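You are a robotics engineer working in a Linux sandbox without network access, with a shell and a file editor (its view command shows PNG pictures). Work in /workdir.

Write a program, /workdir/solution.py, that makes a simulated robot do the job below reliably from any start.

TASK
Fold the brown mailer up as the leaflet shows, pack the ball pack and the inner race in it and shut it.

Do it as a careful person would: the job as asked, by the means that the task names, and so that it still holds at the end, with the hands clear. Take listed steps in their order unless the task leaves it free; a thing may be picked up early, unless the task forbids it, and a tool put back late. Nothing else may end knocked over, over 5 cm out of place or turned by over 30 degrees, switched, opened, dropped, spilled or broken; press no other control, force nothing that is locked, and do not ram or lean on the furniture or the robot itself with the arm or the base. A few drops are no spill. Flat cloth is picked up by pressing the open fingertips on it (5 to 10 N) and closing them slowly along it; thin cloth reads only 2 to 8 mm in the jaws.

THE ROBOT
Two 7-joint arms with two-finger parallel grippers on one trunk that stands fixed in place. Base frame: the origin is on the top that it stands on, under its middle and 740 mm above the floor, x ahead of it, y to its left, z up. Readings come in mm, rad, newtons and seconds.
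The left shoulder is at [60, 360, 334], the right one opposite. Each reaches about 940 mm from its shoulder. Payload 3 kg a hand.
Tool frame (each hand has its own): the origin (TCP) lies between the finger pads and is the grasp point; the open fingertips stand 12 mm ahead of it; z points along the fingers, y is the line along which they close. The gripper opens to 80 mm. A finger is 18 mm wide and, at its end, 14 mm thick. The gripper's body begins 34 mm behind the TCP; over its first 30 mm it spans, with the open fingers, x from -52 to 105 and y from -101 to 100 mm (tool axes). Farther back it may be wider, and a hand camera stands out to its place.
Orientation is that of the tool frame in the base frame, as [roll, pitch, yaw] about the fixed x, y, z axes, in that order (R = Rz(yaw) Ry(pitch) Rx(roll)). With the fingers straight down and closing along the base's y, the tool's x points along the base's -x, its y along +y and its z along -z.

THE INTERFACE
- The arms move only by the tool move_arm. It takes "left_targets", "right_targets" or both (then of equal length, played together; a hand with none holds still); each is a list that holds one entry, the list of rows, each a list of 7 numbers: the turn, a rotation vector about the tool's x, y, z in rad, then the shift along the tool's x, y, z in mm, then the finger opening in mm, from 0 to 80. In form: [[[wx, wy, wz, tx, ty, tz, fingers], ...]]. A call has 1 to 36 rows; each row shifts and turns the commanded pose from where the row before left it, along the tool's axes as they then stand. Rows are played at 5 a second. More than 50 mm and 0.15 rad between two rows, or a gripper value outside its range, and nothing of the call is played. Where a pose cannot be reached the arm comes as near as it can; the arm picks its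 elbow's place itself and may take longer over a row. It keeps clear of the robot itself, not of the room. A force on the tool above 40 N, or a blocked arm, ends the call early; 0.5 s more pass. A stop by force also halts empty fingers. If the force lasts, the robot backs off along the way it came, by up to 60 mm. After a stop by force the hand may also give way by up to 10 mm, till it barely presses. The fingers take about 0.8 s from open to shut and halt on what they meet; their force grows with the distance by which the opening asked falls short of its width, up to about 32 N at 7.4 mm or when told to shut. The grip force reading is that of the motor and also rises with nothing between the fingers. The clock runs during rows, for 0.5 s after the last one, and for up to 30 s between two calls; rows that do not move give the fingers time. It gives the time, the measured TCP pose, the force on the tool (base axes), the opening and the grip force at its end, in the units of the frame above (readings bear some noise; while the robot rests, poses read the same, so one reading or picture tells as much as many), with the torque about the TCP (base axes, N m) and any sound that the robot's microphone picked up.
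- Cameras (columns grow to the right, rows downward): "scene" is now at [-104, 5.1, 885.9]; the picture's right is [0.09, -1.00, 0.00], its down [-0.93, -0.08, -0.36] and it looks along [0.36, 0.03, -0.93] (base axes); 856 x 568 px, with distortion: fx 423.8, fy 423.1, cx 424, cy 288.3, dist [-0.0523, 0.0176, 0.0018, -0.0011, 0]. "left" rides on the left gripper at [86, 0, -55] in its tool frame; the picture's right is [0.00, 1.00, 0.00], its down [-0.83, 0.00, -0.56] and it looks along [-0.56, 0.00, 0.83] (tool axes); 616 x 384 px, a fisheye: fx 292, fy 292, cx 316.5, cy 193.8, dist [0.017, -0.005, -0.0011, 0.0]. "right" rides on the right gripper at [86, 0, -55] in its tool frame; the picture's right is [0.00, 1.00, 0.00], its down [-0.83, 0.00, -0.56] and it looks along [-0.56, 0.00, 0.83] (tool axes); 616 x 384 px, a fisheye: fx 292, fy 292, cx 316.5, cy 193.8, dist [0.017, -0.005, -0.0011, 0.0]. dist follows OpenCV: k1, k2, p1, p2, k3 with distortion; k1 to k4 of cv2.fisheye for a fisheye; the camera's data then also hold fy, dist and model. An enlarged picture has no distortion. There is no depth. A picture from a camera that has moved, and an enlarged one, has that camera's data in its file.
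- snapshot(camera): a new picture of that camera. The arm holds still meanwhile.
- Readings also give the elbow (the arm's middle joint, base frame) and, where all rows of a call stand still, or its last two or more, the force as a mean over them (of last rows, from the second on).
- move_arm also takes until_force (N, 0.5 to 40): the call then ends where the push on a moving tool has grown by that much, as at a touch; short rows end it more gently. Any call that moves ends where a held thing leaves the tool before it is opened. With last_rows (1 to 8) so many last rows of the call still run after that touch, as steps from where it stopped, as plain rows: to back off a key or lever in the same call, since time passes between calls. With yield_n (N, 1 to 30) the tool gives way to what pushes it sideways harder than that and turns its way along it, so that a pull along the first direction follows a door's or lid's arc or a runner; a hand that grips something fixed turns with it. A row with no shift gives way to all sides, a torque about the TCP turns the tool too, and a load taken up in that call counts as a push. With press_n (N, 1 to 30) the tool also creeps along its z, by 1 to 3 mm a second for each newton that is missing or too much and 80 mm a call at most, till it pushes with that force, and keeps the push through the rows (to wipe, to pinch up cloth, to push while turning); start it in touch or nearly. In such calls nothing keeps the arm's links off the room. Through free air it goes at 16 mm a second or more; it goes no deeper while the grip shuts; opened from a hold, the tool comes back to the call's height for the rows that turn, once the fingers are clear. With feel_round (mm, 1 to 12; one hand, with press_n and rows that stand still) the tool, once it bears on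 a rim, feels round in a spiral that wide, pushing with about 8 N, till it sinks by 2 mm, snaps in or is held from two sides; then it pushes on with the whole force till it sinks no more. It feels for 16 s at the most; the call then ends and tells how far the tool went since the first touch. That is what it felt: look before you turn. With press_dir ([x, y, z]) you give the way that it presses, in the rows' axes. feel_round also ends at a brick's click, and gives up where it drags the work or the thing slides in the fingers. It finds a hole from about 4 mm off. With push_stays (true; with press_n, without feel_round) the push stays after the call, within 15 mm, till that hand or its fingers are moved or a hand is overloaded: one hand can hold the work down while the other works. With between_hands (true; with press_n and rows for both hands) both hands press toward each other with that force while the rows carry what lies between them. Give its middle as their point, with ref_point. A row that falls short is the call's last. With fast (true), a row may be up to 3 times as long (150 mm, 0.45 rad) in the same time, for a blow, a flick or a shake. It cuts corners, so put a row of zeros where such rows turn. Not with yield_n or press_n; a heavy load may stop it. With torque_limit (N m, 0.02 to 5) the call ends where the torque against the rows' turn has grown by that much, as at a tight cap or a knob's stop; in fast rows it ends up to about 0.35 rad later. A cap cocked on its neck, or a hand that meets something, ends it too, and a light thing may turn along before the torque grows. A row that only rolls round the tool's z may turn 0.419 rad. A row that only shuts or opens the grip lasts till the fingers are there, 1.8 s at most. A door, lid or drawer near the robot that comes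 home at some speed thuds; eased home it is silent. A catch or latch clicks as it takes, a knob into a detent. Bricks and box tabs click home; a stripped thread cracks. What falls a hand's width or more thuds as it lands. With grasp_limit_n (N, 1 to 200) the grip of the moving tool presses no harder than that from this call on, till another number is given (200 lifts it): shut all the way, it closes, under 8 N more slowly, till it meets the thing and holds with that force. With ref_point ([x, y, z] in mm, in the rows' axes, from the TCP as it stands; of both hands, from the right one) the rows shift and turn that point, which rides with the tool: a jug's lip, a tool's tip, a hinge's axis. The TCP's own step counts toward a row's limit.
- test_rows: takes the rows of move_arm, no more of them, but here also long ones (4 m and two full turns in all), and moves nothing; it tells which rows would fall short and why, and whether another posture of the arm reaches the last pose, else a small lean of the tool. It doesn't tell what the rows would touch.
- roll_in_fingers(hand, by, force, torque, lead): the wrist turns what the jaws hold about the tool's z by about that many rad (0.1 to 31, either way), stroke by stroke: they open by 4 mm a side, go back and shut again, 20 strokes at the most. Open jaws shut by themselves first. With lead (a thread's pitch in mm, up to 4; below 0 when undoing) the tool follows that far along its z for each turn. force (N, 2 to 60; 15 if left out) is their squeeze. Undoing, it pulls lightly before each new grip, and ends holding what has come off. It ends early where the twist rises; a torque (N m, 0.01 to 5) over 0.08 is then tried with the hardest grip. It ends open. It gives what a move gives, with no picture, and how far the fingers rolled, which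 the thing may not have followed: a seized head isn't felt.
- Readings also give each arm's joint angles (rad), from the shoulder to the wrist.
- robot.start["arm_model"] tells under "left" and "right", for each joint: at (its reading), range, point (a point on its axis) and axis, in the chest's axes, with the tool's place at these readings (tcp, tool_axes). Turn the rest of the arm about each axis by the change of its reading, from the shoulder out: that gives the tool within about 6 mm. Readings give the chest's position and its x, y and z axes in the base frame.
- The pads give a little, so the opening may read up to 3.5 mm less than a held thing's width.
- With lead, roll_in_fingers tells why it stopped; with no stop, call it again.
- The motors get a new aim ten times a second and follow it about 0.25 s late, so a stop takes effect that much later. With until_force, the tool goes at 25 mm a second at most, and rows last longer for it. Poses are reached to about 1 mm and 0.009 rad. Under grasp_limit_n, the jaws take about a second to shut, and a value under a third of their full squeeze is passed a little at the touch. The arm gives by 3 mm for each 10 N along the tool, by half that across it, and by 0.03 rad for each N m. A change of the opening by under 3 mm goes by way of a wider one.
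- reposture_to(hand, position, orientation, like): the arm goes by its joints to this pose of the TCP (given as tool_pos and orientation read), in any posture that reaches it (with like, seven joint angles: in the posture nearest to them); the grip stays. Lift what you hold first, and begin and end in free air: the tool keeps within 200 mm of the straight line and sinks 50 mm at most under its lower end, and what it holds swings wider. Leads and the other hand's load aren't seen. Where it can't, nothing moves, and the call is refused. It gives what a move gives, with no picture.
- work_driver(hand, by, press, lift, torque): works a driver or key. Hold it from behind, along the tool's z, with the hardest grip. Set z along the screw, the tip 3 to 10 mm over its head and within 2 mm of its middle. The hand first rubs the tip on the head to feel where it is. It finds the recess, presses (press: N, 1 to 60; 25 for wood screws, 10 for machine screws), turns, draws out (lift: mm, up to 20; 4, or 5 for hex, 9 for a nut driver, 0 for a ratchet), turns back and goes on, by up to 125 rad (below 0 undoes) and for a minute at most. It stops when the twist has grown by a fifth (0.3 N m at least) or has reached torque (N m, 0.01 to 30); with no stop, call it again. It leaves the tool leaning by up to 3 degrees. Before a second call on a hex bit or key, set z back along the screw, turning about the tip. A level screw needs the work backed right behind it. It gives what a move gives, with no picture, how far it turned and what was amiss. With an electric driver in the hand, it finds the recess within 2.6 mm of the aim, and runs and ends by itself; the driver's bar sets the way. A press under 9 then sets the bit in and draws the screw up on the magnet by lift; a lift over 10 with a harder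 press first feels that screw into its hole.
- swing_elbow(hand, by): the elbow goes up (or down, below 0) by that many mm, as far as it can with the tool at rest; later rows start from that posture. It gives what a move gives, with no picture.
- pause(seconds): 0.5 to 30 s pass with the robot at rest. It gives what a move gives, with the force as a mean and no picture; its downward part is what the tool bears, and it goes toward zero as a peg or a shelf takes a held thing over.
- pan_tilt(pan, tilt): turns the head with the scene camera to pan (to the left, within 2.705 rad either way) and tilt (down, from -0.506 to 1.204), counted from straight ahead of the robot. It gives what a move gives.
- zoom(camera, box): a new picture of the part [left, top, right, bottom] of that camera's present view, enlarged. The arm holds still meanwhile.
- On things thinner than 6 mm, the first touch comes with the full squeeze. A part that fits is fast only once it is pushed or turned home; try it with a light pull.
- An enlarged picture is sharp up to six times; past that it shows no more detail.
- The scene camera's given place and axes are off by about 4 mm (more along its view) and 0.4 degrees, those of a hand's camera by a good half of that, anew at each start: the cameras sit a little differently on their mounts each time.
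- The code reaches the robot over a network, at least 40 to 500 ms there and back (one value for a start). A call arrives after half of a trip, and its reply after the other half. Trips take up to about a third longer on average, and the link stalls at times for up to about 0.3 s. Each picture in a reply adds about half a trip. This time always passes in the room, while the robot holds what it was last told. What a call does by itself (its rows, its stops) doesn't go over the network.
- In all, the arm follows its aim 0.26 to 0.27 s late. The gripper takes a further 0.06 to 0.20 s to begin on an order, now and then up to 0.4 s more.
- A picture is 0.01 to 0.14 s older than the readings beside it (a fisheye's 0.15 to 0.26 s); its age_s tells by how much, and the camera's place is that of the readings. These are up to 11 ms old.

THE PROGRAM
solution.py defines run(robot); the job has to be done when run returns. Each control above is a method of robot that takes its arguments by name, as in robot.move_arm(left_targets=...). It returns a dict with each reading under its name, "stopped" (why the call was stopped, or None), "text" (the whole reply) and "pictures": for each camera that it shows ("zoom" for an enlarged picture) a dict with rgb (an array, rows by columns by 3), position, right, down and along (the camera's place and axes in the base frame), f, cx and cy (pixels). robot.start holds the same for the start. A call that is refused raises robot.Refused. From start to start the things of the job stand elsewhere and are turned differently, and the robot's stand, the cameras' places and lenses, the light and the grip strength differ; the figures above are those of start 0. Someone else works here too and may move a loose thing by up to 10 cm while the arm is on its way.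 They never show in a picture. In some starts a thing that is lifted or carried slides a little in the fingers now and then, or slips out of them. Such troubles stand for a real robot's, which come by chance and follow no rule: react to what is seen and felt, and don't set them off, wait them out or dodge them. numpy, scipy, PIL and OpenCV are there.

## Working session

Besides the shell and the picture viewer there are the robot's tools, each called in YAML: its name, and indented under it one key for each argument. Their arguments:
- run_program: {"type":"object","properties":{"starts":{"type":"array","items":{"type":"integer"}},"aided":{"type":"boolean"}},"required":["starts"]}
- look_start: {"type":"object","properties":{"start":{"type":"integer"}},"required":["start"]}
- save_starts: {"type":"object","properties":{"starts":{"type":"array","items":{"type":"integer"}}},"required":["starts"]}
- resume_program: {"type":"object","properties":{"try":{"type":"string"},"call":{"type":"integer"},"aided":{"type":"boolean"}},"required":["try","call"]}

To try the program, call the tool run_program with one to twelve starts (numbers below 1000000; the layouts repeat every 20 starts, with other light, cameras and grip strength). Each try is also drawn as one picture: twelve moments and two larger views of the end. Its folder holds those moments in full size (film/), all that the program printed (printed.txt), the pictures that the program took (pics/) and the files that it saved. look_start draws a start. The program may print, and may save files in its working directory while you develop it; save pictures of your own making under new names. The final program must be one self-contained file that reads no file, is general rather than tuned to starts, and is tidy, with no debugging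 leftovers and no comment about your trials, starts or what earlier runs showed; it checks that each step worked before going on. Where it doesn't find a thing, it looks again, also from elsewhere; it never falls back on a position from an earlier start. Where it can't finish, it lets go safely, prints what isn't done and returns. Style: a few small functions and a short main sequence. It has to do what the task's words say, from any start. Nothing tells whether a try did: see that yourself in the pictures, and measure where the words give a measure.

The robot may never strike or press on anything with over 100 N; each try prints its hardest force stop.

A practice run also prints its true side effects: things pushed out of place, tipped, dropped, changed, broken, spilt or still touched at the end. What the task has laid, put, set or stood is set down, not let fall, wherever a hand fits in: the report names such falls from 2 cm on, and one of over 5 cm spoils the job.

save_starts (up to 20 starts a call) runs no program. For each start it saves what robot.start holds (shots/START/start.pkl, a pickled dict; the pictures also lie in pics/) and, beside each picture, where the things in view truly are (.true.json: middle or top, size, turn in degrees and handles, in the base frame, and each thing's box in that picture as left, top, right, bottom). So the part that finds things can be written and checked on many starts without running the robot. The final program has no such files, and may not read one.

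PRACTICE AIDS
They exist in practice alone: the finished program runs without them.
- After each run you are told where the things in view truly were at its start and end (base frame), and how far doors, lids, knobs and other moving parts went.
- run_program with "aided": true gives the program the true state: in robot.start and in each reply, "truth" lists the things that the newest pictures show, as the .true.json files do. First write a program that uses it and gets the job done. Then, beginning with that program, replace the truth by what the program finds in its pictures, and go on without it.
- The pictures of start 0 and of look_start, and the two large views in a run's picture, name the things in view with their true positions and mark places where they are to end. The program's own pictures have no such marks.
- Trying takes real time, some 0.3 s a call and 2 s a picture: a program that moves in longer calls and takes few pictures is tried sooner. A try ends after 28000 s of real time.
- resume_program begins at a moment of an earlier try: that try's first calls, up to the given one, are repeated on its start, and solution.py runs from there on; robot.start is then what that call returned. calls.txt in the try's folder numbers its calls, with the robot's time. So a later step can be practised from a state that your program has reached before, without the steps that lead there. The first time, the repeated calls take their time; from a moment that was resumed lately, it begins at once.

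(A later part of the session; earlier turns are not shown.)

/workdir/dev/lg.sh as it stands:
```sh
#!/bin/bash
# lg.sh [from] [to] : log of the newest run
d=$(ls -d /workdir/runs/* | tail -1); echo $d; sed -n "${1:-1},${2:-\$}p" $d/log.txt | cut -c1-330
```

```bash
cd /workdir; cat dev/twin.py; echo ------; cat dev/t2.py; echo -----; cat dev/ghost.py; echo ----; cat dev/lib.py
```

```text
"""Rough offline stand-in (floating hands + my guess of the card) for checking motion geometry."""
import mujoco, copy
from lib import *
from ghost import Track,fk,where
from PIL import Image, ImageDraw
from scipy.spatial import ConvexHull
def rect(x0,x1,y0,y1): return [(x0,y0),(x1,y0),(x1,y1),(x0,y1)]
def mir(P,sx,sy): return [(x*sx,y*sy) for x,y in P]
PAN={'base':(None,(0,0),None,0,[rect(-56.5,56.5,-85,85)]+[mir(r,1,s) for s in (1,-1) for r in (rect(-56.5,56.5,89.5,93),rect(-18,18,85,89.5),rect(42,56.5,85,89.5),rect(-56.5,-42,85,89.5))]),
 'front wall':('base',(56.5,0),(0,-1,0),180,[rect(56.5,122.5,-90,90)]),
 'back wall':('base',(-56.5,0),(0,1,0),180,[rect(-121.5,-56.5,-90,90)]),
 'lid':('back wall',(-121.5,0),(0,1,0),165,[rect(-232,-121.5,-82.5,82.5)]),
 'tuck':('lid',(-232,0),(0,1,0),155,[[(-232,-77.5),(-232,77.5),(-266,77.5),(-284,70),(-291,52),(-291,-52),(-284,-70),(-266,-77.5)]])}
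for n,s in (('right',1),('left',-1)):
    ear=[(60,89.5),(120,89.5),(119,118),(104,143),(60,143)]
    PAN[n+' front ear']=('front wall',(89.5,89.5*s),(s,0,0),60,[mir(ear,1,s)])
    PAN[n+' back ear']=('back wall',(-89.5,89.5*s),(s,0,0),60,[mir(ear,-1,s)])
    PAN[n+' outer wall']=('base',(0,93*s),(s,0,0),117,[mir(rect(-58.5,58.5,93,158),1,s)])
    PAN[n+' wall top']=(n+' outer wall',(0,158*s),(s,0,0),110,[mir(rect(-54,54,158,165),1,s)])
    PAN[n+' inner wall']=(n+' wall top',(0,165*s),(s,0,0),108,[mir([(-54,165),(54,165),(51.5,228.3),(-51.5,228.3)],1,s)])
    PAN[n+' lid wing']=('lid',(-175,82.5*s),(s,0,0),100,[mir([(-125,82.5),(-127,97),(-134,112),(-149,128),(-171,138),(-206,138),(-226,88),(-226,82.5)],1,s)])
def fmt(v): return ' '.join('%.6g'%x for x in np.ravel(v))
def boxpts(x,y,z): return [(a,b,c) for a in x for b in y for c in z]
HANDG={'body':boxpts((-20,20),(-102,102),(-110,-34)),'blackbox':boxpts((-52,-20),(-17,17),(-82,-45)),'camera':boxpts((76,112),(-18,18),(-84,-48)),
 'bracket':boxpts((20,80),(-15,15),(-100,-75)),'link7':[(46*np.cos(a),46*np.sin(a),z) for a in np.arange(12)*np.pi/6 for z in (-110,-290)]}
FING={'tip':boxpts((-9,9),(0,14.5),(-6,10.6))+boxpts((-7.6,7.6),(1.2,13.1),(12,)),'stem':boxpts((-9,9),(0.3,14.5),(-6,))+boxpts((-10.5,10.5),(0.3,26),(-22,-34))}
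def build(edge,items):
    meshes=[]; V={}
    def geom(name,pts,extra):
        pts=A(pts,float); V[name]=pts; meshes.append('<mesh name="%s" vertex="%s"/>'%(name,fmt(pts/1000))); return '<geom name="%s" type="mesh" mesh="%s" %s/>'%(name,name,extra)
    def panel(n):
        par,piv,ax,L,polys=PAN[n]; o=A(piv,float)-(A(PAN[par][1]) if par else 0)
        s='<body name="%s" pos="%s 0">'%(n,fmt(o/1000))+('<joint name="%s" axis="%s" armature="2e-5" damping="0.002"/>'%(n,fmt(ax)) if par else '<joint type="free" armature="0" damping="0"/>')
        for k,P in enumerate(polys):
            P=A(P,float)-piv; pts=[(x,y,z) for x,y in P for z in (-1.5,1.5)]; ex='density="170" priority="1" friction="0.35" contype="1" conaffinity="7"'
            if len(P)==4 and len(set(P[:,0]))==2:
                V['%s/%d'%(n,k)]=A(pts); s+='<geom name="%s/%d" type="box" pos="%s 0" size="%s 0.0015" %s/>'%(n,k,fmt(P.mean(0)/1000),fmt(np.ptp(P,axis=0)/2000),ex)
            else: s+=geom('%s/%d'%(n,k),pts,ex)
        return s+''.join(panel(c) for c in PAN if PAN[c][0]==n)+'</body>'
    body=panel('base'); eq=''
    for h,ct,ca in (('left',2,5),('right',4,3)):
        ex='contype="%d" conaffinity="%d" mass="0" friction="1"'%(ct,ca)
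        body+='<body name="H%s" gravcomp="1"><freejoint/><inertial pos="0 0 0" mass="3" diaginertia=".02 .02 .02"/>'%h+''.join(geom('H%s %s'%(h,k),v,ex) for k,v in HANDG.items())
        for s in (1,-1):
            body+='<body name="H%s%d" gravcomp="1"><joint name="H%s%d" type="slide" axis="0 %d 0" range="0 0.04" damping="60" armature="0.3"/><inertial pos="0 0 0" mass=".02" diaginertia="1e-5 1e-5 1e-5"/>'%(h,s,h,s,s)+''.join(geom('H%s %s%d'%(h,k,s),A(v)*[1,s,1],ex) for k,v in FING.items())+'</body>'
        body+='</body>'; eq+='<joint joint1="H%s1" joint2="H%s-1" solref="0.004 1"/>'%(h,h)
    V['table']=A(boxpts((-100,edge),(-480,525),(-40,0)),float)
    for n,(p,yaw,pts,m) in items.items():
        body+='<body name="%s" pos="%s" euler="0 0 %g"><freejoint/>%s</body>'%(n,fmt(A(p)/1000),np.radians(yaw),geom(n,pts,'mass="%g" friction="0.6" contype="1" conaffinity="7"'%m))
    xml='''<mujoco><compiler angle="radian"/><option timestep="0.001" integrator="implicitfast" cone="elliptic" impratio="10"><flag multiccd="enable"/></option>
<default><geom solref="0.003 1" solimp="0.98 0.999 0.0005"/></default><asset>%s</asset><worldbody><geom name="table" type="box" pos="%s" size="%s" contype="1" conaffinity="7"/>%s</worldbody><equality>%s</equality></mujoco>'''%(''.join(meshes),fmt(V['table'].mean(0)/1000),fmt(np.ptp(V['table'],axis=0)/2000),body,eq)
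    return mujoco.MjModel.from_xml_string(xml),V
class Twin:
    class Refused(Exception): pass
    def __init__(s,x=230,y=0,yaw=90,edge=400,items=None,setk=0.585):
        s.m,s.V=build(edge,items or {}); s.d=mujoco.MjData(s.m); m,d=s.m,s.d; s.setk=setk; s.items=list(items or {})
        s.names=[n for n in PAN if n!='base']; s.j=A([m.joint(n).id for n in s.names]); s.qa=m.jnt_qposadr[s.j]; s.L=A([PAN[n][3] for n in s.names])/180
        s.tmax=np.zeros(len(s.j)); s.tr=np.zeros(len(s.j)); s.place(x,y,yaw)
        s.cmd={}; s.gap={h:80. for h in HANDS}; s.lim={h:32. for h in HANDS}; s.stay={}; s.F={h:np.zeros(3) for h in HANDS}; s.hits={}; s.frames=[]; s.trace=[]; s.lock={}
        s.H={h:(m.body('H'+h).id,m.jnt_qposadr[m.body('H'+h).jntadr[0]],m.body('H'+h).dofadr[0]) for h in HANDS}
        s.T=Track()
        for h in HANDS: s.put(h,*fk(h,s.T.q[h]),80)
        s.bad=A([m.geom(i).name.startswith('H') and 'tip' not in m.geom(i).name and 'stem' not in m.geom(i).name for i in range(m.ngeom)]); s.ish=A([m.geom(i).name.startswith('H') for i in range(m.ngeom)])
        mujoco.mj_forward(m,d); s.start=s.reply(None)
    def place(s,x,y,yaw): s.d.qpos[:7]=[x/1000,y/1000,0.0015,*Rot.from_euler('z',yaw-90,degrees=True).as_quat()[[3,0,1,2]]]
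    def crease(s,**kw):
        for n,a in kw.items():
            i=s.names.index(n.replace('_',' ')); s.tmax[i]=a; s.tr[i]=max(0,s.setk*a-6); s.d.qpos[s.qa[i]]=np.radians(s.tr[i])
    def put(s,h,p,R,gap=None):
        _,q,v=s.H[h]; s.d.qpos[q:q+7]=[*(p/1000),*Rot.from_matrix(R).as_quat()[[3,0,1,2]]]; s.d.qvel[v:v+6]=0; s.cmd[h]=(A(p,float),R)
        if gap is not None: s.d.qpos[q+7:q+9]=gap/2000; s.gap[h]=gap
        mujoco.mj_forward(s.m,s.d)
    def pose(s,h): b=s.H[h][0]; return s.d.xpos[b]*1000,s.d.xmat[b].reshape(3,3).copy()
    def tick(s):
        m,d=s.m,s.d; th=np.degrees(d.qpos[s.qa]); s.tmax=np.maximum(s.tmax,th); k=s.setk
        s.tr=np.minimum(np.maximum(s.tr,k*th-6),k*th+np.maximum(0.26*s.tmax,6)+(k-0.585)*0)
        top=np.maximum(s.tmax,10); K=np.interp(top,[10,55,86,114],[.28,.27,.19,.17])*s.L/np.radians(top-np.maximum(0,k*top-6))
        m.jnt_stiffness[s.j]=K; m.qpos_spring[s.qa]=np.radians(s.tr)
        for n in ('left','right'):
            i=[s.names.index(n+w) for w in (' outer wall',' wall top',' inner wall')]
            if n not in s.lock:
                b=m.body(n+' inner wall').id; sg=1 if n=='right' else -1; e=d.xmat[1].reshape(3,3).T@(d.xpos[b]+d.xmat[b].reshape(3,3)@[0,.067*sg,0]-d.xpos[1])*1000
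                if th[i].sum()>250 and e[1]*sg>85 and e[2]<1: s.lock[n]=d.time; print('  [click %s]'%n)
            if n in s.lock: m.jnt_stiffness[s.j[i]]=15; m.qpos_spring[s.qa[i]]=np.pi/2; m.dof_armature[m.jnt_dofadr[s.j[i]]]=1e-4
        for h in HANDS:
            b,q,v=s.H[h]; p,R=s.pose(h); c,C=s.cmd[h]; e=R.T@(c-p); f=R@(e*[6.7,6.7,3.3]); E=C@R.T
            w=0.5*A([E[2,1]-E[1,2],E[0,2]-E[2,0],E[1,0]-E[0,1]]); vel=s.vel.get(h,(0,0)) if hasattr(s,'vel') else (0,0)
            f=f+220*(vel[0]-d.qvel[v:v+3]); d.xfrc_applied[b,:3]=f; d.xfrc_applied[b,3:]=33*w+1.4*(vel[1]-R@d.qvel[v+3:v+6])
            s.F[h]+=(-f-s.F[h])*0.05
            g=np.clip((s.gap[h]/2000-d.qpos[q+7])*(8650 if s.gap[h]>0.1 else 1e5),-s.lim[h],32); d.qfrc_applied[v+6:v+8]=g if abs(g)<3.2 or d.qvel[v+6]*np.sign(g)<0.045 else np.sign(g)*3
        mujoco.mj_step(m,d,2)
    def watch(s):
        d=s.d
        for c in d.contact:
            a,b=c.geom
            if c.dist<0 and (s.bad[a] or s.bad[b] or (s.ish[a] and s.ish[b] and s.m.geom(a).name[:3]!=s.m.geom(b).name[:3])): s.hits.setdefault((s.m.geom(a).name,s.m.geom(b).name),round(d.time,1))
    def glide(s,goal,T,press=None,until=None):
        n=int(round(T/0.002)); p0={h:s.cmd[h] for h in goal}; w={h:Rot.from_matrix(goal[h][1]@p0[h][1].T).as_rotvec() for h in goal}
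        dR={h:Rot.from_rotvec(w[h]/n).as_matrix() for h in goal}; dp={h:(goal[h][0]-p0[h][0])/n for h in goal}; s.vel={h:(dp[h]/2,w[h]/T) for h in goal}
        for k in range(n):
            for h in goal: s.cmd[h]=(s.cmd[h][0]+dp[h],dR[h]@s.cmd[h][1])
            for h,(dv,f) in (press or {}).items(): s.cmd[h]=(s.cmd[h][0]+dv*np.clip(2*(f+s.F[h]@dv),-16,16)*0.002,s.cmd[h][1])
            s.tick()
            if k%10==0:
                s.watch()
                for h in HANDS:
                    if np.linalg.norm(s.F[h])>40: s.vel={}; return 'stopped: %s hand force passed its limit at 40 N'%h
                for h in goal:
                    if until and np.linalg.norm(s.F[h]-until[1][h])>until[0]: s.vel={}; return 'changed by as much as was asked'
        s.vel={}
    def move_arm(s,left_targets=None,right_targets=None,until_force=None,press_n=None,press_dir=None,push_stays=False,grasp_limit_n=None,**kw):
        rows={h:t[0] for h,t in (('left',left_targets),('right',right_targets)) if t}; why=None
        for h in HANDS:
            if h in rows: s.stay.pop(h,None); s.lim[h]=min(32,grasp_limit_n or s.lim[h])
            elif h not in s.stay: s.cmd[h]=s.pose(h)
        press={h:(s.cmd[h][1]@unit(press_dir or [0,0,1]),press_n) for h in rows} if press_n else {}; f0={h:s.F[h].copy() for h in HANDS}
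        for k in range(len(next(iter(rows.values())))):
            goal={}
            for h in rows:
                r=A(rows[h][k]); p,R=s.cmd[h]; assert np.linalg.norm(r[3:6])<=50 and (np.linalg.norm(r[:3])<=0.15 or (np.linalg.norm(r[:2])<1e-6 and abs(r[2])<0.42)),r
                goal[h]=(p+R@r[3:6],R@Rot.from_rotvec(r[:3]).as_matrix()); s.gap[h]=r[6]
            T=max([0.2]+[np.linalg.norm(rows[h][k][3:6])/25 for h in rows if until_force])
            why=s.glide(goal,T,{**s.stay,**press},until_force and (until_force,f0)); [s.T.row(h,*s.cmd[h]) for h in rows]
            if s.film: s.snap()
            if why:
                for h in rows: s.cmd[h]=s.pose(h)
                break
        s.glide({},0.5,{**s.stay,**press})
        if push_stays: s.stay.update(press)
        return s.reply(why)
    film=False
    def pause(s,seconds): s.glide({},min(seconds,1),s.stay); return s.reply(None)
    def snapshot(s,camera): return s.reply(None)
    def reposture_to(s,hand,position,orientation,like=None):
        s.stay.pop(hand,None)
        for pose in s.T.joint_way(hand,A(position,float),Rot.from_euler('xyz',orientation).as_matrix(),like):
            s.put(hand,*pose); s.glide({},0.02,s.stay)
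            for c in s.d.contact:
                if any(s.m.geom(g).name.startswith('H'+hand) for g in c.geom): s.hits.setdefault(('transit',*[s.m.geom(g).name for g in c.geom]),0)
        return s.reply(None)
    def reply(s,why):
        d=s.d; r={'time':d.time,'stopped':why,'text':'','pictures':{}}
        for h in HANDS:
            p,R=s.pose(h); r.update({h+'_tool_pos':p,h+'_orientation':Rot.from_matrix(R).as_euler('xyz'),h+'_force':s.F[h].copy(),h+'_finger_gap':d.qpos[s.H[h][1]+7]*2000,h+'_joint angles':[.2,0,.1,2.1,0,1,.3]})
        R=d.xmat[1].reshape(3,3); T=[{'name':'brown mailer','centre':(d.xpos[1]*1000).round(1).tolist(),'yaw':round(90+np.degrees(np.arctan2(R[1,0],R[0,0])),1),'tilt':round(np.degrees(np.arccos(min(1,R[2,2]))))}]
        T+=[{'name':'brown mailer '+n,'now':np.degrees(d.qpos[a]),'pivot':d.body(n).xpos*1000} for n,a in zip(s.names,s.qa)]
        T+=[{'name':n,'centre':(d.body(n).xpos*1000).round(1).tolist(),'yaw':np.degrees(np.arctan2(d.body(n).xmat[3],d.body(n).xmat[0]))} for n in s.items]
        r['truth']=T
        if s.hits: print('  [hits]',where(),s.hits); s.hits={}
        return s.T.fill(r)
    def snap(s):
        s.frames.append((s.d.time,{n:(s.d.xmat[b].reshape(3,3)@v.T).T+s.d.xpos[b]*1000 for n,v in s.V.items() for b in [s.m.geom(n).bodyid[0]]}))
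    def state(s): return pickle.dumps((s.d.qpos.copy(),s.tmax,s.tr,s.cmd,s.gap,s.lim,s.stay,s.lock,s.T.q))
    def restore(s,b):
        q,s.tmax,s.tr,s.cmd,s.gap,s.lim,s.stay,s.lock,s.T.q=pickle.loads(b); s.d.qpos[:len(q)]=q; s.d.qvel[:]=0; mujoco.mj_forward(s.m,s.d); s.start=s.reply(None)
def draw(fr,az,el,c,W=400,H=330,sc=0.8):
    t,G=fr; a,e=np.radians([az,el]); v=A([np.cos(e)*np.cos(a),np.cos(e)*np.sin(a),np.sin(e)]); r=A([-np.sin(a),np.cos(a),0]); u=np.cross(v,r)
    img=np.full((H,W,3),235,np.uint8); zb=np.full((H,W),-1e9,np.float32); yy,xx=np.mgrid[:H,:W]
    for n,P in G.items():
        col=(90,90,95) if n=='table' else (120,160,230) if n.startswith('Hl') else (120,210,140) if n.startswith('Hr') else (230,120,80) if 'ear' in n or 'wing' in n else (215,175,115) if '/' in n else (200,60,200)
        Q=np.c_[(P-c)@r*sc+W/2,H/2-(P-c)@u*sc,(P-c)@v]; hull=ConvexHull(P)
        for f,q in zip(hull.simplices,hull.equations):
            if q[:3]@v<=1e-3: continue
            mk=np.zeros((H,W),np.uint8); cv2.fillConvexPoly(mk,np.round(Q[f,:2]*16).astype(np.int32),1,shift=4); mk=mk>0
            if not mk.any(): continue
            try: k=np.linalg.solve(np.c_[Q[f,:2],np.ones(3)],Q[f,2])
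            except Exception: continue
            z=np.clip(k[0]*xx[mk]+k[1]*yy[mk]+k[2],Q[f,2].min(),Q[f,2].max()); w=z>zb[mk]; iy,ix=yy[mk][w],xx[mk][w]; zb[iy,ix]=z[w]; img[iy,ix]=A(col)*(0.62+0.38*(q[:3]@unit(v+0.6*u+0.5*r)))
    im=Image.fromarray(img); ImageDraw.Draw(im).text((3,3),'%.1f'%t,fill='red'); return im
def sheet(frames,views,c,n=8,cols=4,out='/workdir/pics/t.png',**kw):
    idx=np.unique(np.linspace(0,len(frames)-1,n).round().astype(int)); ims=[draw(frames[i],*v,A(c,float),**kw) for v in views for i in idx]; w,h=ims[0].size
    S=Image.new('RGB',(w*cols,h*((len(ims)+cols-1)//cols)))
    for k,im in enumerate(ims): S.paste(im,(k%cols*w,k//cols*h))
    S.save(out)
if __name__=='__main__':
    import time
    T=Twin(); T.crease(front_wall=140,back_wall=140); t=time.time(); r=T.pause(1); print(time.time()-t,angles(r)); T.snap(); t=time.time(); sheet(T.frames,[(30,30),(90,10)],[300,0,100],sc=0.5); print(time.time()-t)
------
from drive import *
import twin,time
if os.path.exists('log.txt'): os.remove('log.txt')
T=twin.Twin(330,0,270-20,400); T.crease(front_wall=137,back_wall=141); T.film=True
arms=Arms(Spy(T)); eyes=TrueEyes(arms)
try:
    rest(arms,LEFT,RIGHT)
    box=station(eyes,LEFT); grip_front_wall(arms,RIGHT,eyes.box(),box); T.frames=[]
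    fold_ears(arms,LEFT,box); twin.sheet(T.frames,[(110,55)],[360,50,40],n=12,sc=1.1,out='/workdir/pics/t0.png')
    raise_side(arms,LEFT,box); T.frames=[]; roll_side(arms,LEFT,box)
except Failed as e: print('FAILED',e)
open('/tmp/s2.pkl','wb').write(T.state())
twin.sheet(T.frames,[(145,8)],[360,50,80],n=12,sc=1.1)
-----
"""kinematic dry run: min-norm arm tracking, clearances, choice of postures"""
from kin import *
from post import family
import traceback
def step(h,q,p,R):
    for i in range(8):
        F=frames(h,q); e=np.r_[(p-F[-1][:3,3])/300,Rot.from_matrix(R@F[-1][:3,:3].T).as_rotvec()]
        if abs(e).max()<1e-3: break
        J=jac(h,F); q=q+J.T@np.linalg.solve(J@J.T+1e-4*np.eye(6),e)
    return q,abs(e).max()*300
def spheres(h,q):
    F=frames(h,q); o=[T[:3,3] for T in F]; S=[]
    seg=lambda a,b,r,n:[(*(a+(b-a)*t),r) for t in np.linspace(0,1,n)]
    S+=seg(o[1],o[2],65,4)[1:]+[(*(o[3]+s*35*F[3][:3,2]),65) for s in(-1,1)]
    k=o[4]-384*F[4][:3,2]; S+=seg(k,o[4]-200*F[4][:3,2],60,3)+seg(o[4]-200*F[4][:3,2]+70*F[4][:3,1],o[4]+70*F[4][:3,1],48,4)+[(*o[4],55)]
    S+=seg(o[6]-35*F[6][:3,2],o[6]+90*F[6][:3,2],48,3); T=F[-1]
    S+=[(*(T@[x,y,z,1])[:3],r) for x,y,z,r in[(0,-78,-62,28),(0,78,-62,28),(0,-30,-65,30),(0,30,-65,30),(94,0,-66,24),(-35,0,-63,22),(0,0,-8,18)]]
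    return A(S)
def clear(h,q):
    S=spheres(h,q); P,r=S[:,:3],S[:,3]; c={}
    c['wall']=(535-abs(P[:,1])-r).min(); c['mast']=(np.hypot(P[:,0],P[:,1])-55-r).min(); c['leaflet']=np.maximum(P[:,0]+96-r,P[:,2]-r-400).min()
    c['table']=np.maximum(P[:-7,2]-r[:-7],P[:-7,0]-r[:-7]-412).min()
    for b in HANDS:
        d=P[5:]-BASE[b]; d[:,2]-=np.clip(d[:,2],0,333); c['base'+b[0]]=(np.linalg.norm(d,axis=1)-r[5:]-85).min()
    m=np.minimum(q-LO,HI-q); c['q%d'%(m.argmin()+1)]=m.min()*150-10
    return c
def apart(qs):
    a,b=spheres('left',qs['left']),spheres('right',qs['right']); return (np.linalg.norm(a[:,None,:3]-b[:,:3],axis=2)-a[:,None,3]-b[:,3]).min()
START=pickle.load(open('/workdir/shots/0/start.pkl','rb'))
def where():
    st=[x for x in traceback.extract_stack() if x.filename.endswith('job.py')]; return '/'.join('%s:%d'%(x.name[:10],x.lineno) for x in st[-2:])
class Track:
    lim=15
    def __init__(s): s.q={h:A(START[h+'_joint angles']) for h in HANDS}; s.bad={}
    def note(s,h,err=0):
        c=clear(h,s.q[h]); c['arms']=apart(s.q); c['err']=100-err*50
        for k,v in c.items():
            if v<s.lim: s.bad[h[0]+' '+k]=min(s.bad.get(h[0]+' '+k,99),round(v))
    def row(s,h,p,R): s.q[h],err=step(h,s.q[h],p,R); s.note(h,err)
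    def joint_way(s,h,p,R,like):
        q0=s.q[h]; q1,err=step(h,A(like),p,R); P0=fk(h,q0)[0]; out=[]; dev=0
        for t in np.linspace(0,1,15)[1:]:
            s.q[h]=q0+(q1-q0)*t; s.note(h,err); out.append(fk(h,s.q[h])); dev=max(dev,np.linalg.norm(out[-1][0]-P0-(p-P0)*t))
        if dev>70: s.bad['astray']=round(dev)
        return out
    def fill(s,r):
        if s.bad: print('  [arm]',where(),s.bad,{h[0]:s.q[h].round(1).tolist() for h in HANDS if any(k[0]==h[0] for k in s.bad)}); s.bad={}
        r.update({h+'_joint angles':s.q[h] for h in HANDS}); r['arm_model']=START['arm_model']; r['chest position']=START['chest position']; return r
class Ghost:
    class Refused(Exception): pass
    def __init__(s):
        s.T=Track(); s.cmd={h:fk(h,s.T.q[h]) for h in HANDS}; s.gap={h:80 for h in HANDS}; s.start=s.reply()
    def reply(s,why=None):
        r={'stopped':why,'text':'','pictures':{},'time':0}
        for h in HANDS: r.update({h+'_tool_pos':s.cmd[h][0],h+'_orientation':Rot.from_matrix(s.cmd[h][1]).as_euler('xyz'),h+'_force':np.zeros(3),h+'_finger_gap':max(s.gap[h],3)})
        return s.T.fill(r)
    def move_arm(s,left_targets=None,right_targets=None,until_force=None,**kw):
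        rows={h:t[0] for h,t in (('left',left_targets),('right',right_targets)) if t}; n=len(next(iter(rows.values())))
        for k in range(n//2 if until_force else n):
            for h in rows:
                r=A(rows[h][k]); p,R=s.cmd[h]; s.cmd[h]=(p+R@r[3:6],R@Rot.from_rotvec(r[:3]).as_matrix()); s.gap[h]=r[6]; s.T.row(h,*s.cmd[h])
        return s.reply('as much as was asked' if until_force else None)
    def reposture_to(s,hand,position,orientation,like=None):
        s.cmd[hand]=(A(position),Rot.from_euler('xyz',orientation).as_matrix()); s.T.joint_way(hand,*s.cmd[hand],like); return s.reply()
    def snapshot(s,camera): return s.reply()
    def pause(s,seconds): return s.reply()
----
import numpy as np, json, pickle, cv2
from scipy.spatial.transform import Rotation as Rot, Slerp
np.set_printoptions(precision=1, suppress=True, linewidth=160)
A=np.array
def unit(v):
    v=A(v,float); return v/np.linalg.norm(v)
def frame(z,y=None,x=None):
    z=unit(z)
    if y is not None:
        y=A(y,float); y=unit(y-z*(y@z)); x=np.cross(y,z)
    else:
        x=A(x,float); x=unit(x-z*(x@z)); y=np.cross(z,x)
    return np.column_stack([x,y,z])
def rot(axis,deg): return Rot.from_rotvec(unit(axis)*np.radians(deg)).as_matrix()
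DOWN=frame([0,0,-1],[0,1,0])
HANDS=('left','right')
class Bot:
    def __init__(s,robot):
        s.robot=robot; s.r=robot.start; s.cmd={}; s.gap={}
        for h in HANDS:
            s.cmd[h]=s.pose(h); s.gap[h]=float(np.clip(s.r[h+'_finger_gap'],0,80))
    def pose(s,h): return A(s.r[h+'_tool_pos'],float), Rot.from_euler('xyz',s.r[h+'_orientation']).as_matrix()
    def force(s,h): return A(s.r[h+'_force'])
    def rows(s,h,poses,gaps):
        p,R=s.cmd[h]; out=[]
        for (q,Q),g in zip(poses,gaps):
            out.append([*Rot.from_matrix(R.T@Q).as_rotvec(),*(R.T@(q-p)),float(g)]); p,R=q,Q
        return [[float(v) for v in r] for r in out]
    def line(s,h,p,R=None,step=40,turn=0.13,n=None,start=None):
        p0,R0=start or s.cmd[h]; p=A(p,float); R=R0 if R is None else R
        w=Rot.from_matrix(R0.T@R).as_rotvec()
        n=n or max(1,int(np.ceil(max(np.linalg.norm(p-p0)/step,np.linalg.norm(w)/turn))))
        return [(p0+(p-p0)*k/n,R0@Rot.from_rotvec(w*k/n).as_matrix()) for k in range(1,n+1)]
    def play(s,paths,gaps=None,**kw):
        gaps=gaps or {}
        n=max(len(v) for v in paths.values())
        for k in range(0,n,36):
            args={}
            for h,P in paths.items():
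                P=list(P)+[P[-1]]*(n-len(P))
                g=gaps.get(h,s.gap[h]); g=list(g)+[g[-1]]*(n-len(g)) if np.ndim(g) else [g]*n
                args[h+'_targets']=[s.rows(h,P[k:k+36],g[k:k+36])]
                s.cmd[h]=P[k:k+36][-1]; s.gap[h]=g[k:k+36][-1]
            for h in HANDS:
                if h not in paths: s.cmd[h]=s.pose(h)
            s.r=s.robot.move_arm(**args,**kw)
            if 'press_n' in kw:
                for h in paths: s.cmd[h]=s.pose(h)
            if s.r['stopped']:
                if 'as much as was asked' not in s.r['stopped']: print('STOPPED',s.r['stopped'][:90])
                for h in paths: s.cmd[h]=s.pose(h)
                break
        return s.r
    def go(s,h,p,R=None,gap=None,step=40,turn=0.13,**kw):
        return s.play({h:s.line(h,p,R,step,turn)},{} if gap is None else {h:gap},**kw)
    def show(s,tag=''):
        for h in HANDS:
            p,R=s.pose(h); q,Q=s.cmd[h]
            print(tag,h,p,'err',p-q,'%.1f'%np.degrees(Rot.from_matrix(R.T@Q).magnitude()),'F',s.force(h),'gap',s.r[h+'_finger_gap'],'q',np.round(s.r[h+'_joint angles'],2).tolist())
def project(c,X):
    d=A(X,float)-A(c['position']); x,y,z=d@A(c['right']),d@A(c['down']),d@A(c['along'])
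    k=c.get('dist'); fy=c.get('fy',c['f'])
    if c.get('model')=='fisheye':
        r=np.hypot(x,y)+1e-9; t=np.arctan2(r,z); td=t*(1+k[0]*t**2+k[1]*t**4+k[2]*t**6+k[3]*t**8); u,v=x/r*td,y/r*td
    else:
        u,v=x/z,y/z
        if k is not None:
            r2=u*u+v*v; m=1+k[0]*r2+k[1]*r2**2+k[4]*r2**3
            u,v=u*m+2*k[2]*u*v+k[3]*(r2+2*u*u), v*m+k[2]*(r2+2*v*v)+2*k[3]*u*v
    return np.stack([u*c['f']+c['cx'],v*fy+c['cy']],-1)
def ray(c,uv):
    uv=A(uv,float); K=A([[c['f'],0,c['cx']],[0,c.get('fy',c['f']),c['cy']],[0,0,1]]); P=uv.reshape(-1,1,2)
    if c.get('model')=='fisheye': n=cv2.fisheye.undistortPoints(P,K,A(c['dist'],float))
    else: n=cv2.undistortPoints(P,K,A(c.get('dist',np.zeros(5)),float))
    n=n.reshape(uv.shape); return n[...,:1]*A(c['right'])+n[...,1:]*A(c['down'])+A(c['along'])
def onplane(c,uv,z):
    d=ray(c,uv); P=A(c['position']); return P+d*((z-P[2])/d[...,2:])
def load(path):
    j=json.load(open(path+'.json')); j['rgb']=cv2.imread(path+'.png')[...,::-1].copy(); return j
def save(name,rgb): cv2.imwrite(name,np.ascontiguousarray(rgb[...,::-1]))
def truth(r): return {t['name'].replace('brown mailer','').strip() or 'base':t for t in r.get('truth',[])}
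def angles(r):
    T=truth(r); s=' '.join('%s=%.0f'%(''.join(w[0] for w in n.split()),t['now']) for n,t in T.items() if 'now' in t)
    b=T.get('base'); return s+(' | base %s yaw %s tilt %s'%(b['centre'],b['yaw'],b['tilt']) if b else '')
class Box:
    def __init__(s,x,y,yaw): s.o=A([x,y,0.]); s.R=rot([0,0,1],yaw-90)
    def P(s,*p): return s.o+s.R@A(p if len(p)==3 else p[0],float)
    def loc(s,p): return s.R.T@(A(p)-s.o)
def truebox(r):
    t=truth(r); b=t['base']; return Box(b['centre'][0],b['centre'][1],b['yaw'])
def via(b,h,*poses,step=40,turn=0.13):
    out=[]; st=b.cmd[h]
    for p,R in poses:
        out+=b.line(h,p,R,step,turn,start=st); st=out[-1]
    return out
PIV={'front wall':(56.5,0),'back wall':(-56.5,0),'right outer wall':(0,93),'left outer wall':(0,-93)}
FLAT={'front wall':(56.5,0),'back wall':(-56.5,0),'right outer wall':(0,93),'left outer wall':(0,-93),'right wall top':(0,158),'left wall top':(0,-158),'right inner wall':(0,165),'left inner wall':(0,-165),'right front ear':(89.5,89.5),'left front ear':(89.5,-89.5),'right back ear':(-89.5,89.5),'left back ear':(-89.5,-89.5),'lid':(-121.5,0)}
def fitbox(r,table=FLAT):
    T=truth(r); a=[(0,0)]+[table[n] for n in T if n in table]; q=[T['base']['centre'][:2]]+[T[n]['pivot'][:2] for n in T if n in table]
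    a=A(a,float)@[1,1j]; q=A(q,float)@[1,1j]
    w=np.exp(1j*np.angle(((q-q.mean())*np.conj(a-a.mean())).sum())) if len(a)>2 else np.exp(1j*np.radians(T['base']['yaw']-90))
    o=q.mean()-w*a.mean()
    return Box(o.real,o.imag,90+np.degrees(np.angle(w)))
def tip(R,n,gap=0):
    m=R.T@unit(n); return R@A([8*np.tanh(m[0]*6),(13+gap/2)*np.tanh(m[1]*6),12])
```

```bash
cd /workdir; ls runs; dev/lg.sh 20; ls runs/025_start0 runs/025_start0/film runs/025_start0/pics; nproc
```

```text
002_start11
003_start11
004_start11
005_start10
006_start10
007_start10
008_start10
009_start10
010_start10
011_start10
012_start10
013_start10
014_start10
014_start14
015_start14
016_start14
017_start10
018_start10
018_start14
018_start30
019_start10
019_start14
020_start10
020_start30
020_start50
021_start0
022_start0
023_start0
024_start0
025_start0
/workdir/runs/025_start0
20 52 repo rest:8 l p[540,291,330] F[0,0,0] g0.2 q[0.2,-0.2,-0.1,2.3,-0.0,1.0,0.2]  | F70 @332,23,2 y99 t0
21 55 repo rest:8 r p[540,-290,330] F[-1,0,0] g0.0 q[0.1,-0.2,0.0,2.3,0.0,1.0,0.1]  | F70 @332,23,2 y99 t0
22 0 snap    | F70 @332,23,2 y99 t0
23 62 repo grip_front_w:85 r p[393,76,130] F[0,0,0] g0.0 q[-0.1,0.8,1.1,2.1,-0.9,1.1,-3.3]  | F70 @332,23,2 y99 t0
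24 63 move grip_front_w:86 r p[393,75,49] F[0,0,0] g50.4 q[0.0,0.9,1.0,2.0,-1.1,1.0,-3.2]  | F70 @332,23,2 y99 t0
25 65 move grip_front_w:87 r p[393,76,51] F[-1,0,4] g2.7 q[0.0,0.9,1.0,2.0,-1.1,1.0,-3.2]  | F90 @344,25,2 y99 t0
26 73 move grip_front_w:89 r p[239,17,51] F[1,-3,8] g2.7 q[0.8,0.3,0.2,2.7,-0.3,-0.0,-0.3]  | F89 @297,59,2 y270 t0
27 76 move let_go:94 r p[239,18,129] F[0,0,0] g49.7 q[0.4,0.0,0.8,2.8,0.3,0.2,-0.7]  | F70 @299,59,2 y270 t0
28 0 snap    | F70 @299,59,2 y270 t0
29 81 repo hold_down:46 r p[288,29,125] F[0,1,0] g49.7 q[0.1,0.2,0.9,2.6,-0.3,0.5,1.2]  | F70 @299,59,2 y270 t0
30 82 move hold_down:47 r p[290,28,19] F[1,1,-1] g0.1 q[0.4,0.5,0.5,2.5,-0.8,0.3,1.6]  | F70 @299,59,2 y270 t0
31 85 move hold_down:48 r p[290,29,15] F[0,0,0] g0.1 q[0.5,0.5,0.4,2.4,-0.8,0.3,1.6] ose now lies on the row's line, as far along as the tool got | F70 @299,59,2 y270 t0
32 87 move hold_down:49 r p[290,29,15] F[-3,-6,24] g0.1 q[0.5,0.5,0.4,2.4,-0.8,0.3,1.6]  | F70 @299,59,2 y270 t0
33 90 repo raise_back_w:112 l p[540,222,133] F[-1,0,1] g0.2 q[-0.2,0.7,0.0,2.0,1.1,1.7,0.4]  | F70 @299,59,2 y270 t0
34 92 move raise_back_w:113 l p[490,192,-33] F[0,0,-1] g0.2 q[-0.1,1.0,0.1,1.9,1.1,1.5,0.2]  | F70 @299,59,2 y270 t0
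35 98 move raise_back_w:114 l p[475,186,79] F[-1,0,-1] g0.2 q[-0.1,0.7,0.1,2.1,1.1,1.6,0.3]  | lw3 F70 B38 @299,59,2 y270 t0
36 99 move raise_back_w:115 r p[290,29,118] F[0,0,0] g0.1 q[0.2,0.2,0.8,2.6,-0.3,0.5,1.3]  | lw2 F70 B38 @298,59,2 y270 t0
37 104 repo hold_down:46 r p[290,-141,126] F[-1,1,0] g0.1 q[0.7,-0.2,0.0,2.9,0.3,0.6,-1.1]  | B38 @297,58,2 y271 t0
38 105 move hold_down:47 r p[291,-141,22] F[0,0,0] g0.1 q[0.7,0.3,0.1,2.8,0.5,0.3,-1.3]  | B38 @297,58,2 y271 t0
39 108 move hold_down:48 r p[291,-141,18] F[0,0,1] g0.1 q[0.7,0.3,0.1,2.8,0.5,0.2,-1.3] ose now lies on the row's line, as far along as the tool got | B37 @297,58,2 y271 t0
40 110 move hold_down:49 r p[291,-141,16] F[-3,-4,22] g0.1 q[0.7,0.3,0.1,2.8,0.5,0.2,-1.3]  | B37 @297,58,2 y271 t0
41 115 move raise_back_w:117 l p[299,123,66] F[4,0,6] g0.2 q[0.2,0.3,0.2,2.6,1.0,0.9,0.3]  | lbe-4 L8 B139 F70 @293,59,2 y272 t0
42 118 move raise_back_w:118 l p[440,186,110] F[0,0,1] g0.2 q[-0.1,0.6,0.1,2.3,1.1,1.6,0.3]  | B66 @293,59,2 y272 t0
43 120 move raise_back_w:119 l p[501,246,131] F[1,0,0] g0.2 q[-0.2,0.6,0.0,2.1,1.0,1.7,0.4]  | F70 B66 @293,59,2 y272 t0
44 122 move raise_back_w:120 r p[293,-141,118] F[0,0,1] g0.1 q[0.7,-0.1,0.0,2.9,0.3,0.6,-1.1]  | F70 B66 @293,58,2 y272 t0
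45 0 snap    | F70 B66 @293,58,2 y272 t0
runs/025_start0:
calls.txt
film
film.png
log.txt
pics
printed.txt
solution.py

runs/025_start0/film:
00_0s.png
01_9s.png
02_24s.png
03_30s.png
04_46s.png
05_55s.png
06_73s.png
07_83s.png
08_98s.png
09_104s.png
10_118s.png
11_123s.png

runs/025_start0/pics:
000_left.json
000_left.png
000_right.json
000_right.png
000_scene.json
000_scene.png
003_scene.json
003_scene.png
012_scene.json
012_scene.png
028_scene.json
028_scene.png
036_scene.json
036_scene.png
059_scene.json
059_scene.png
2
```

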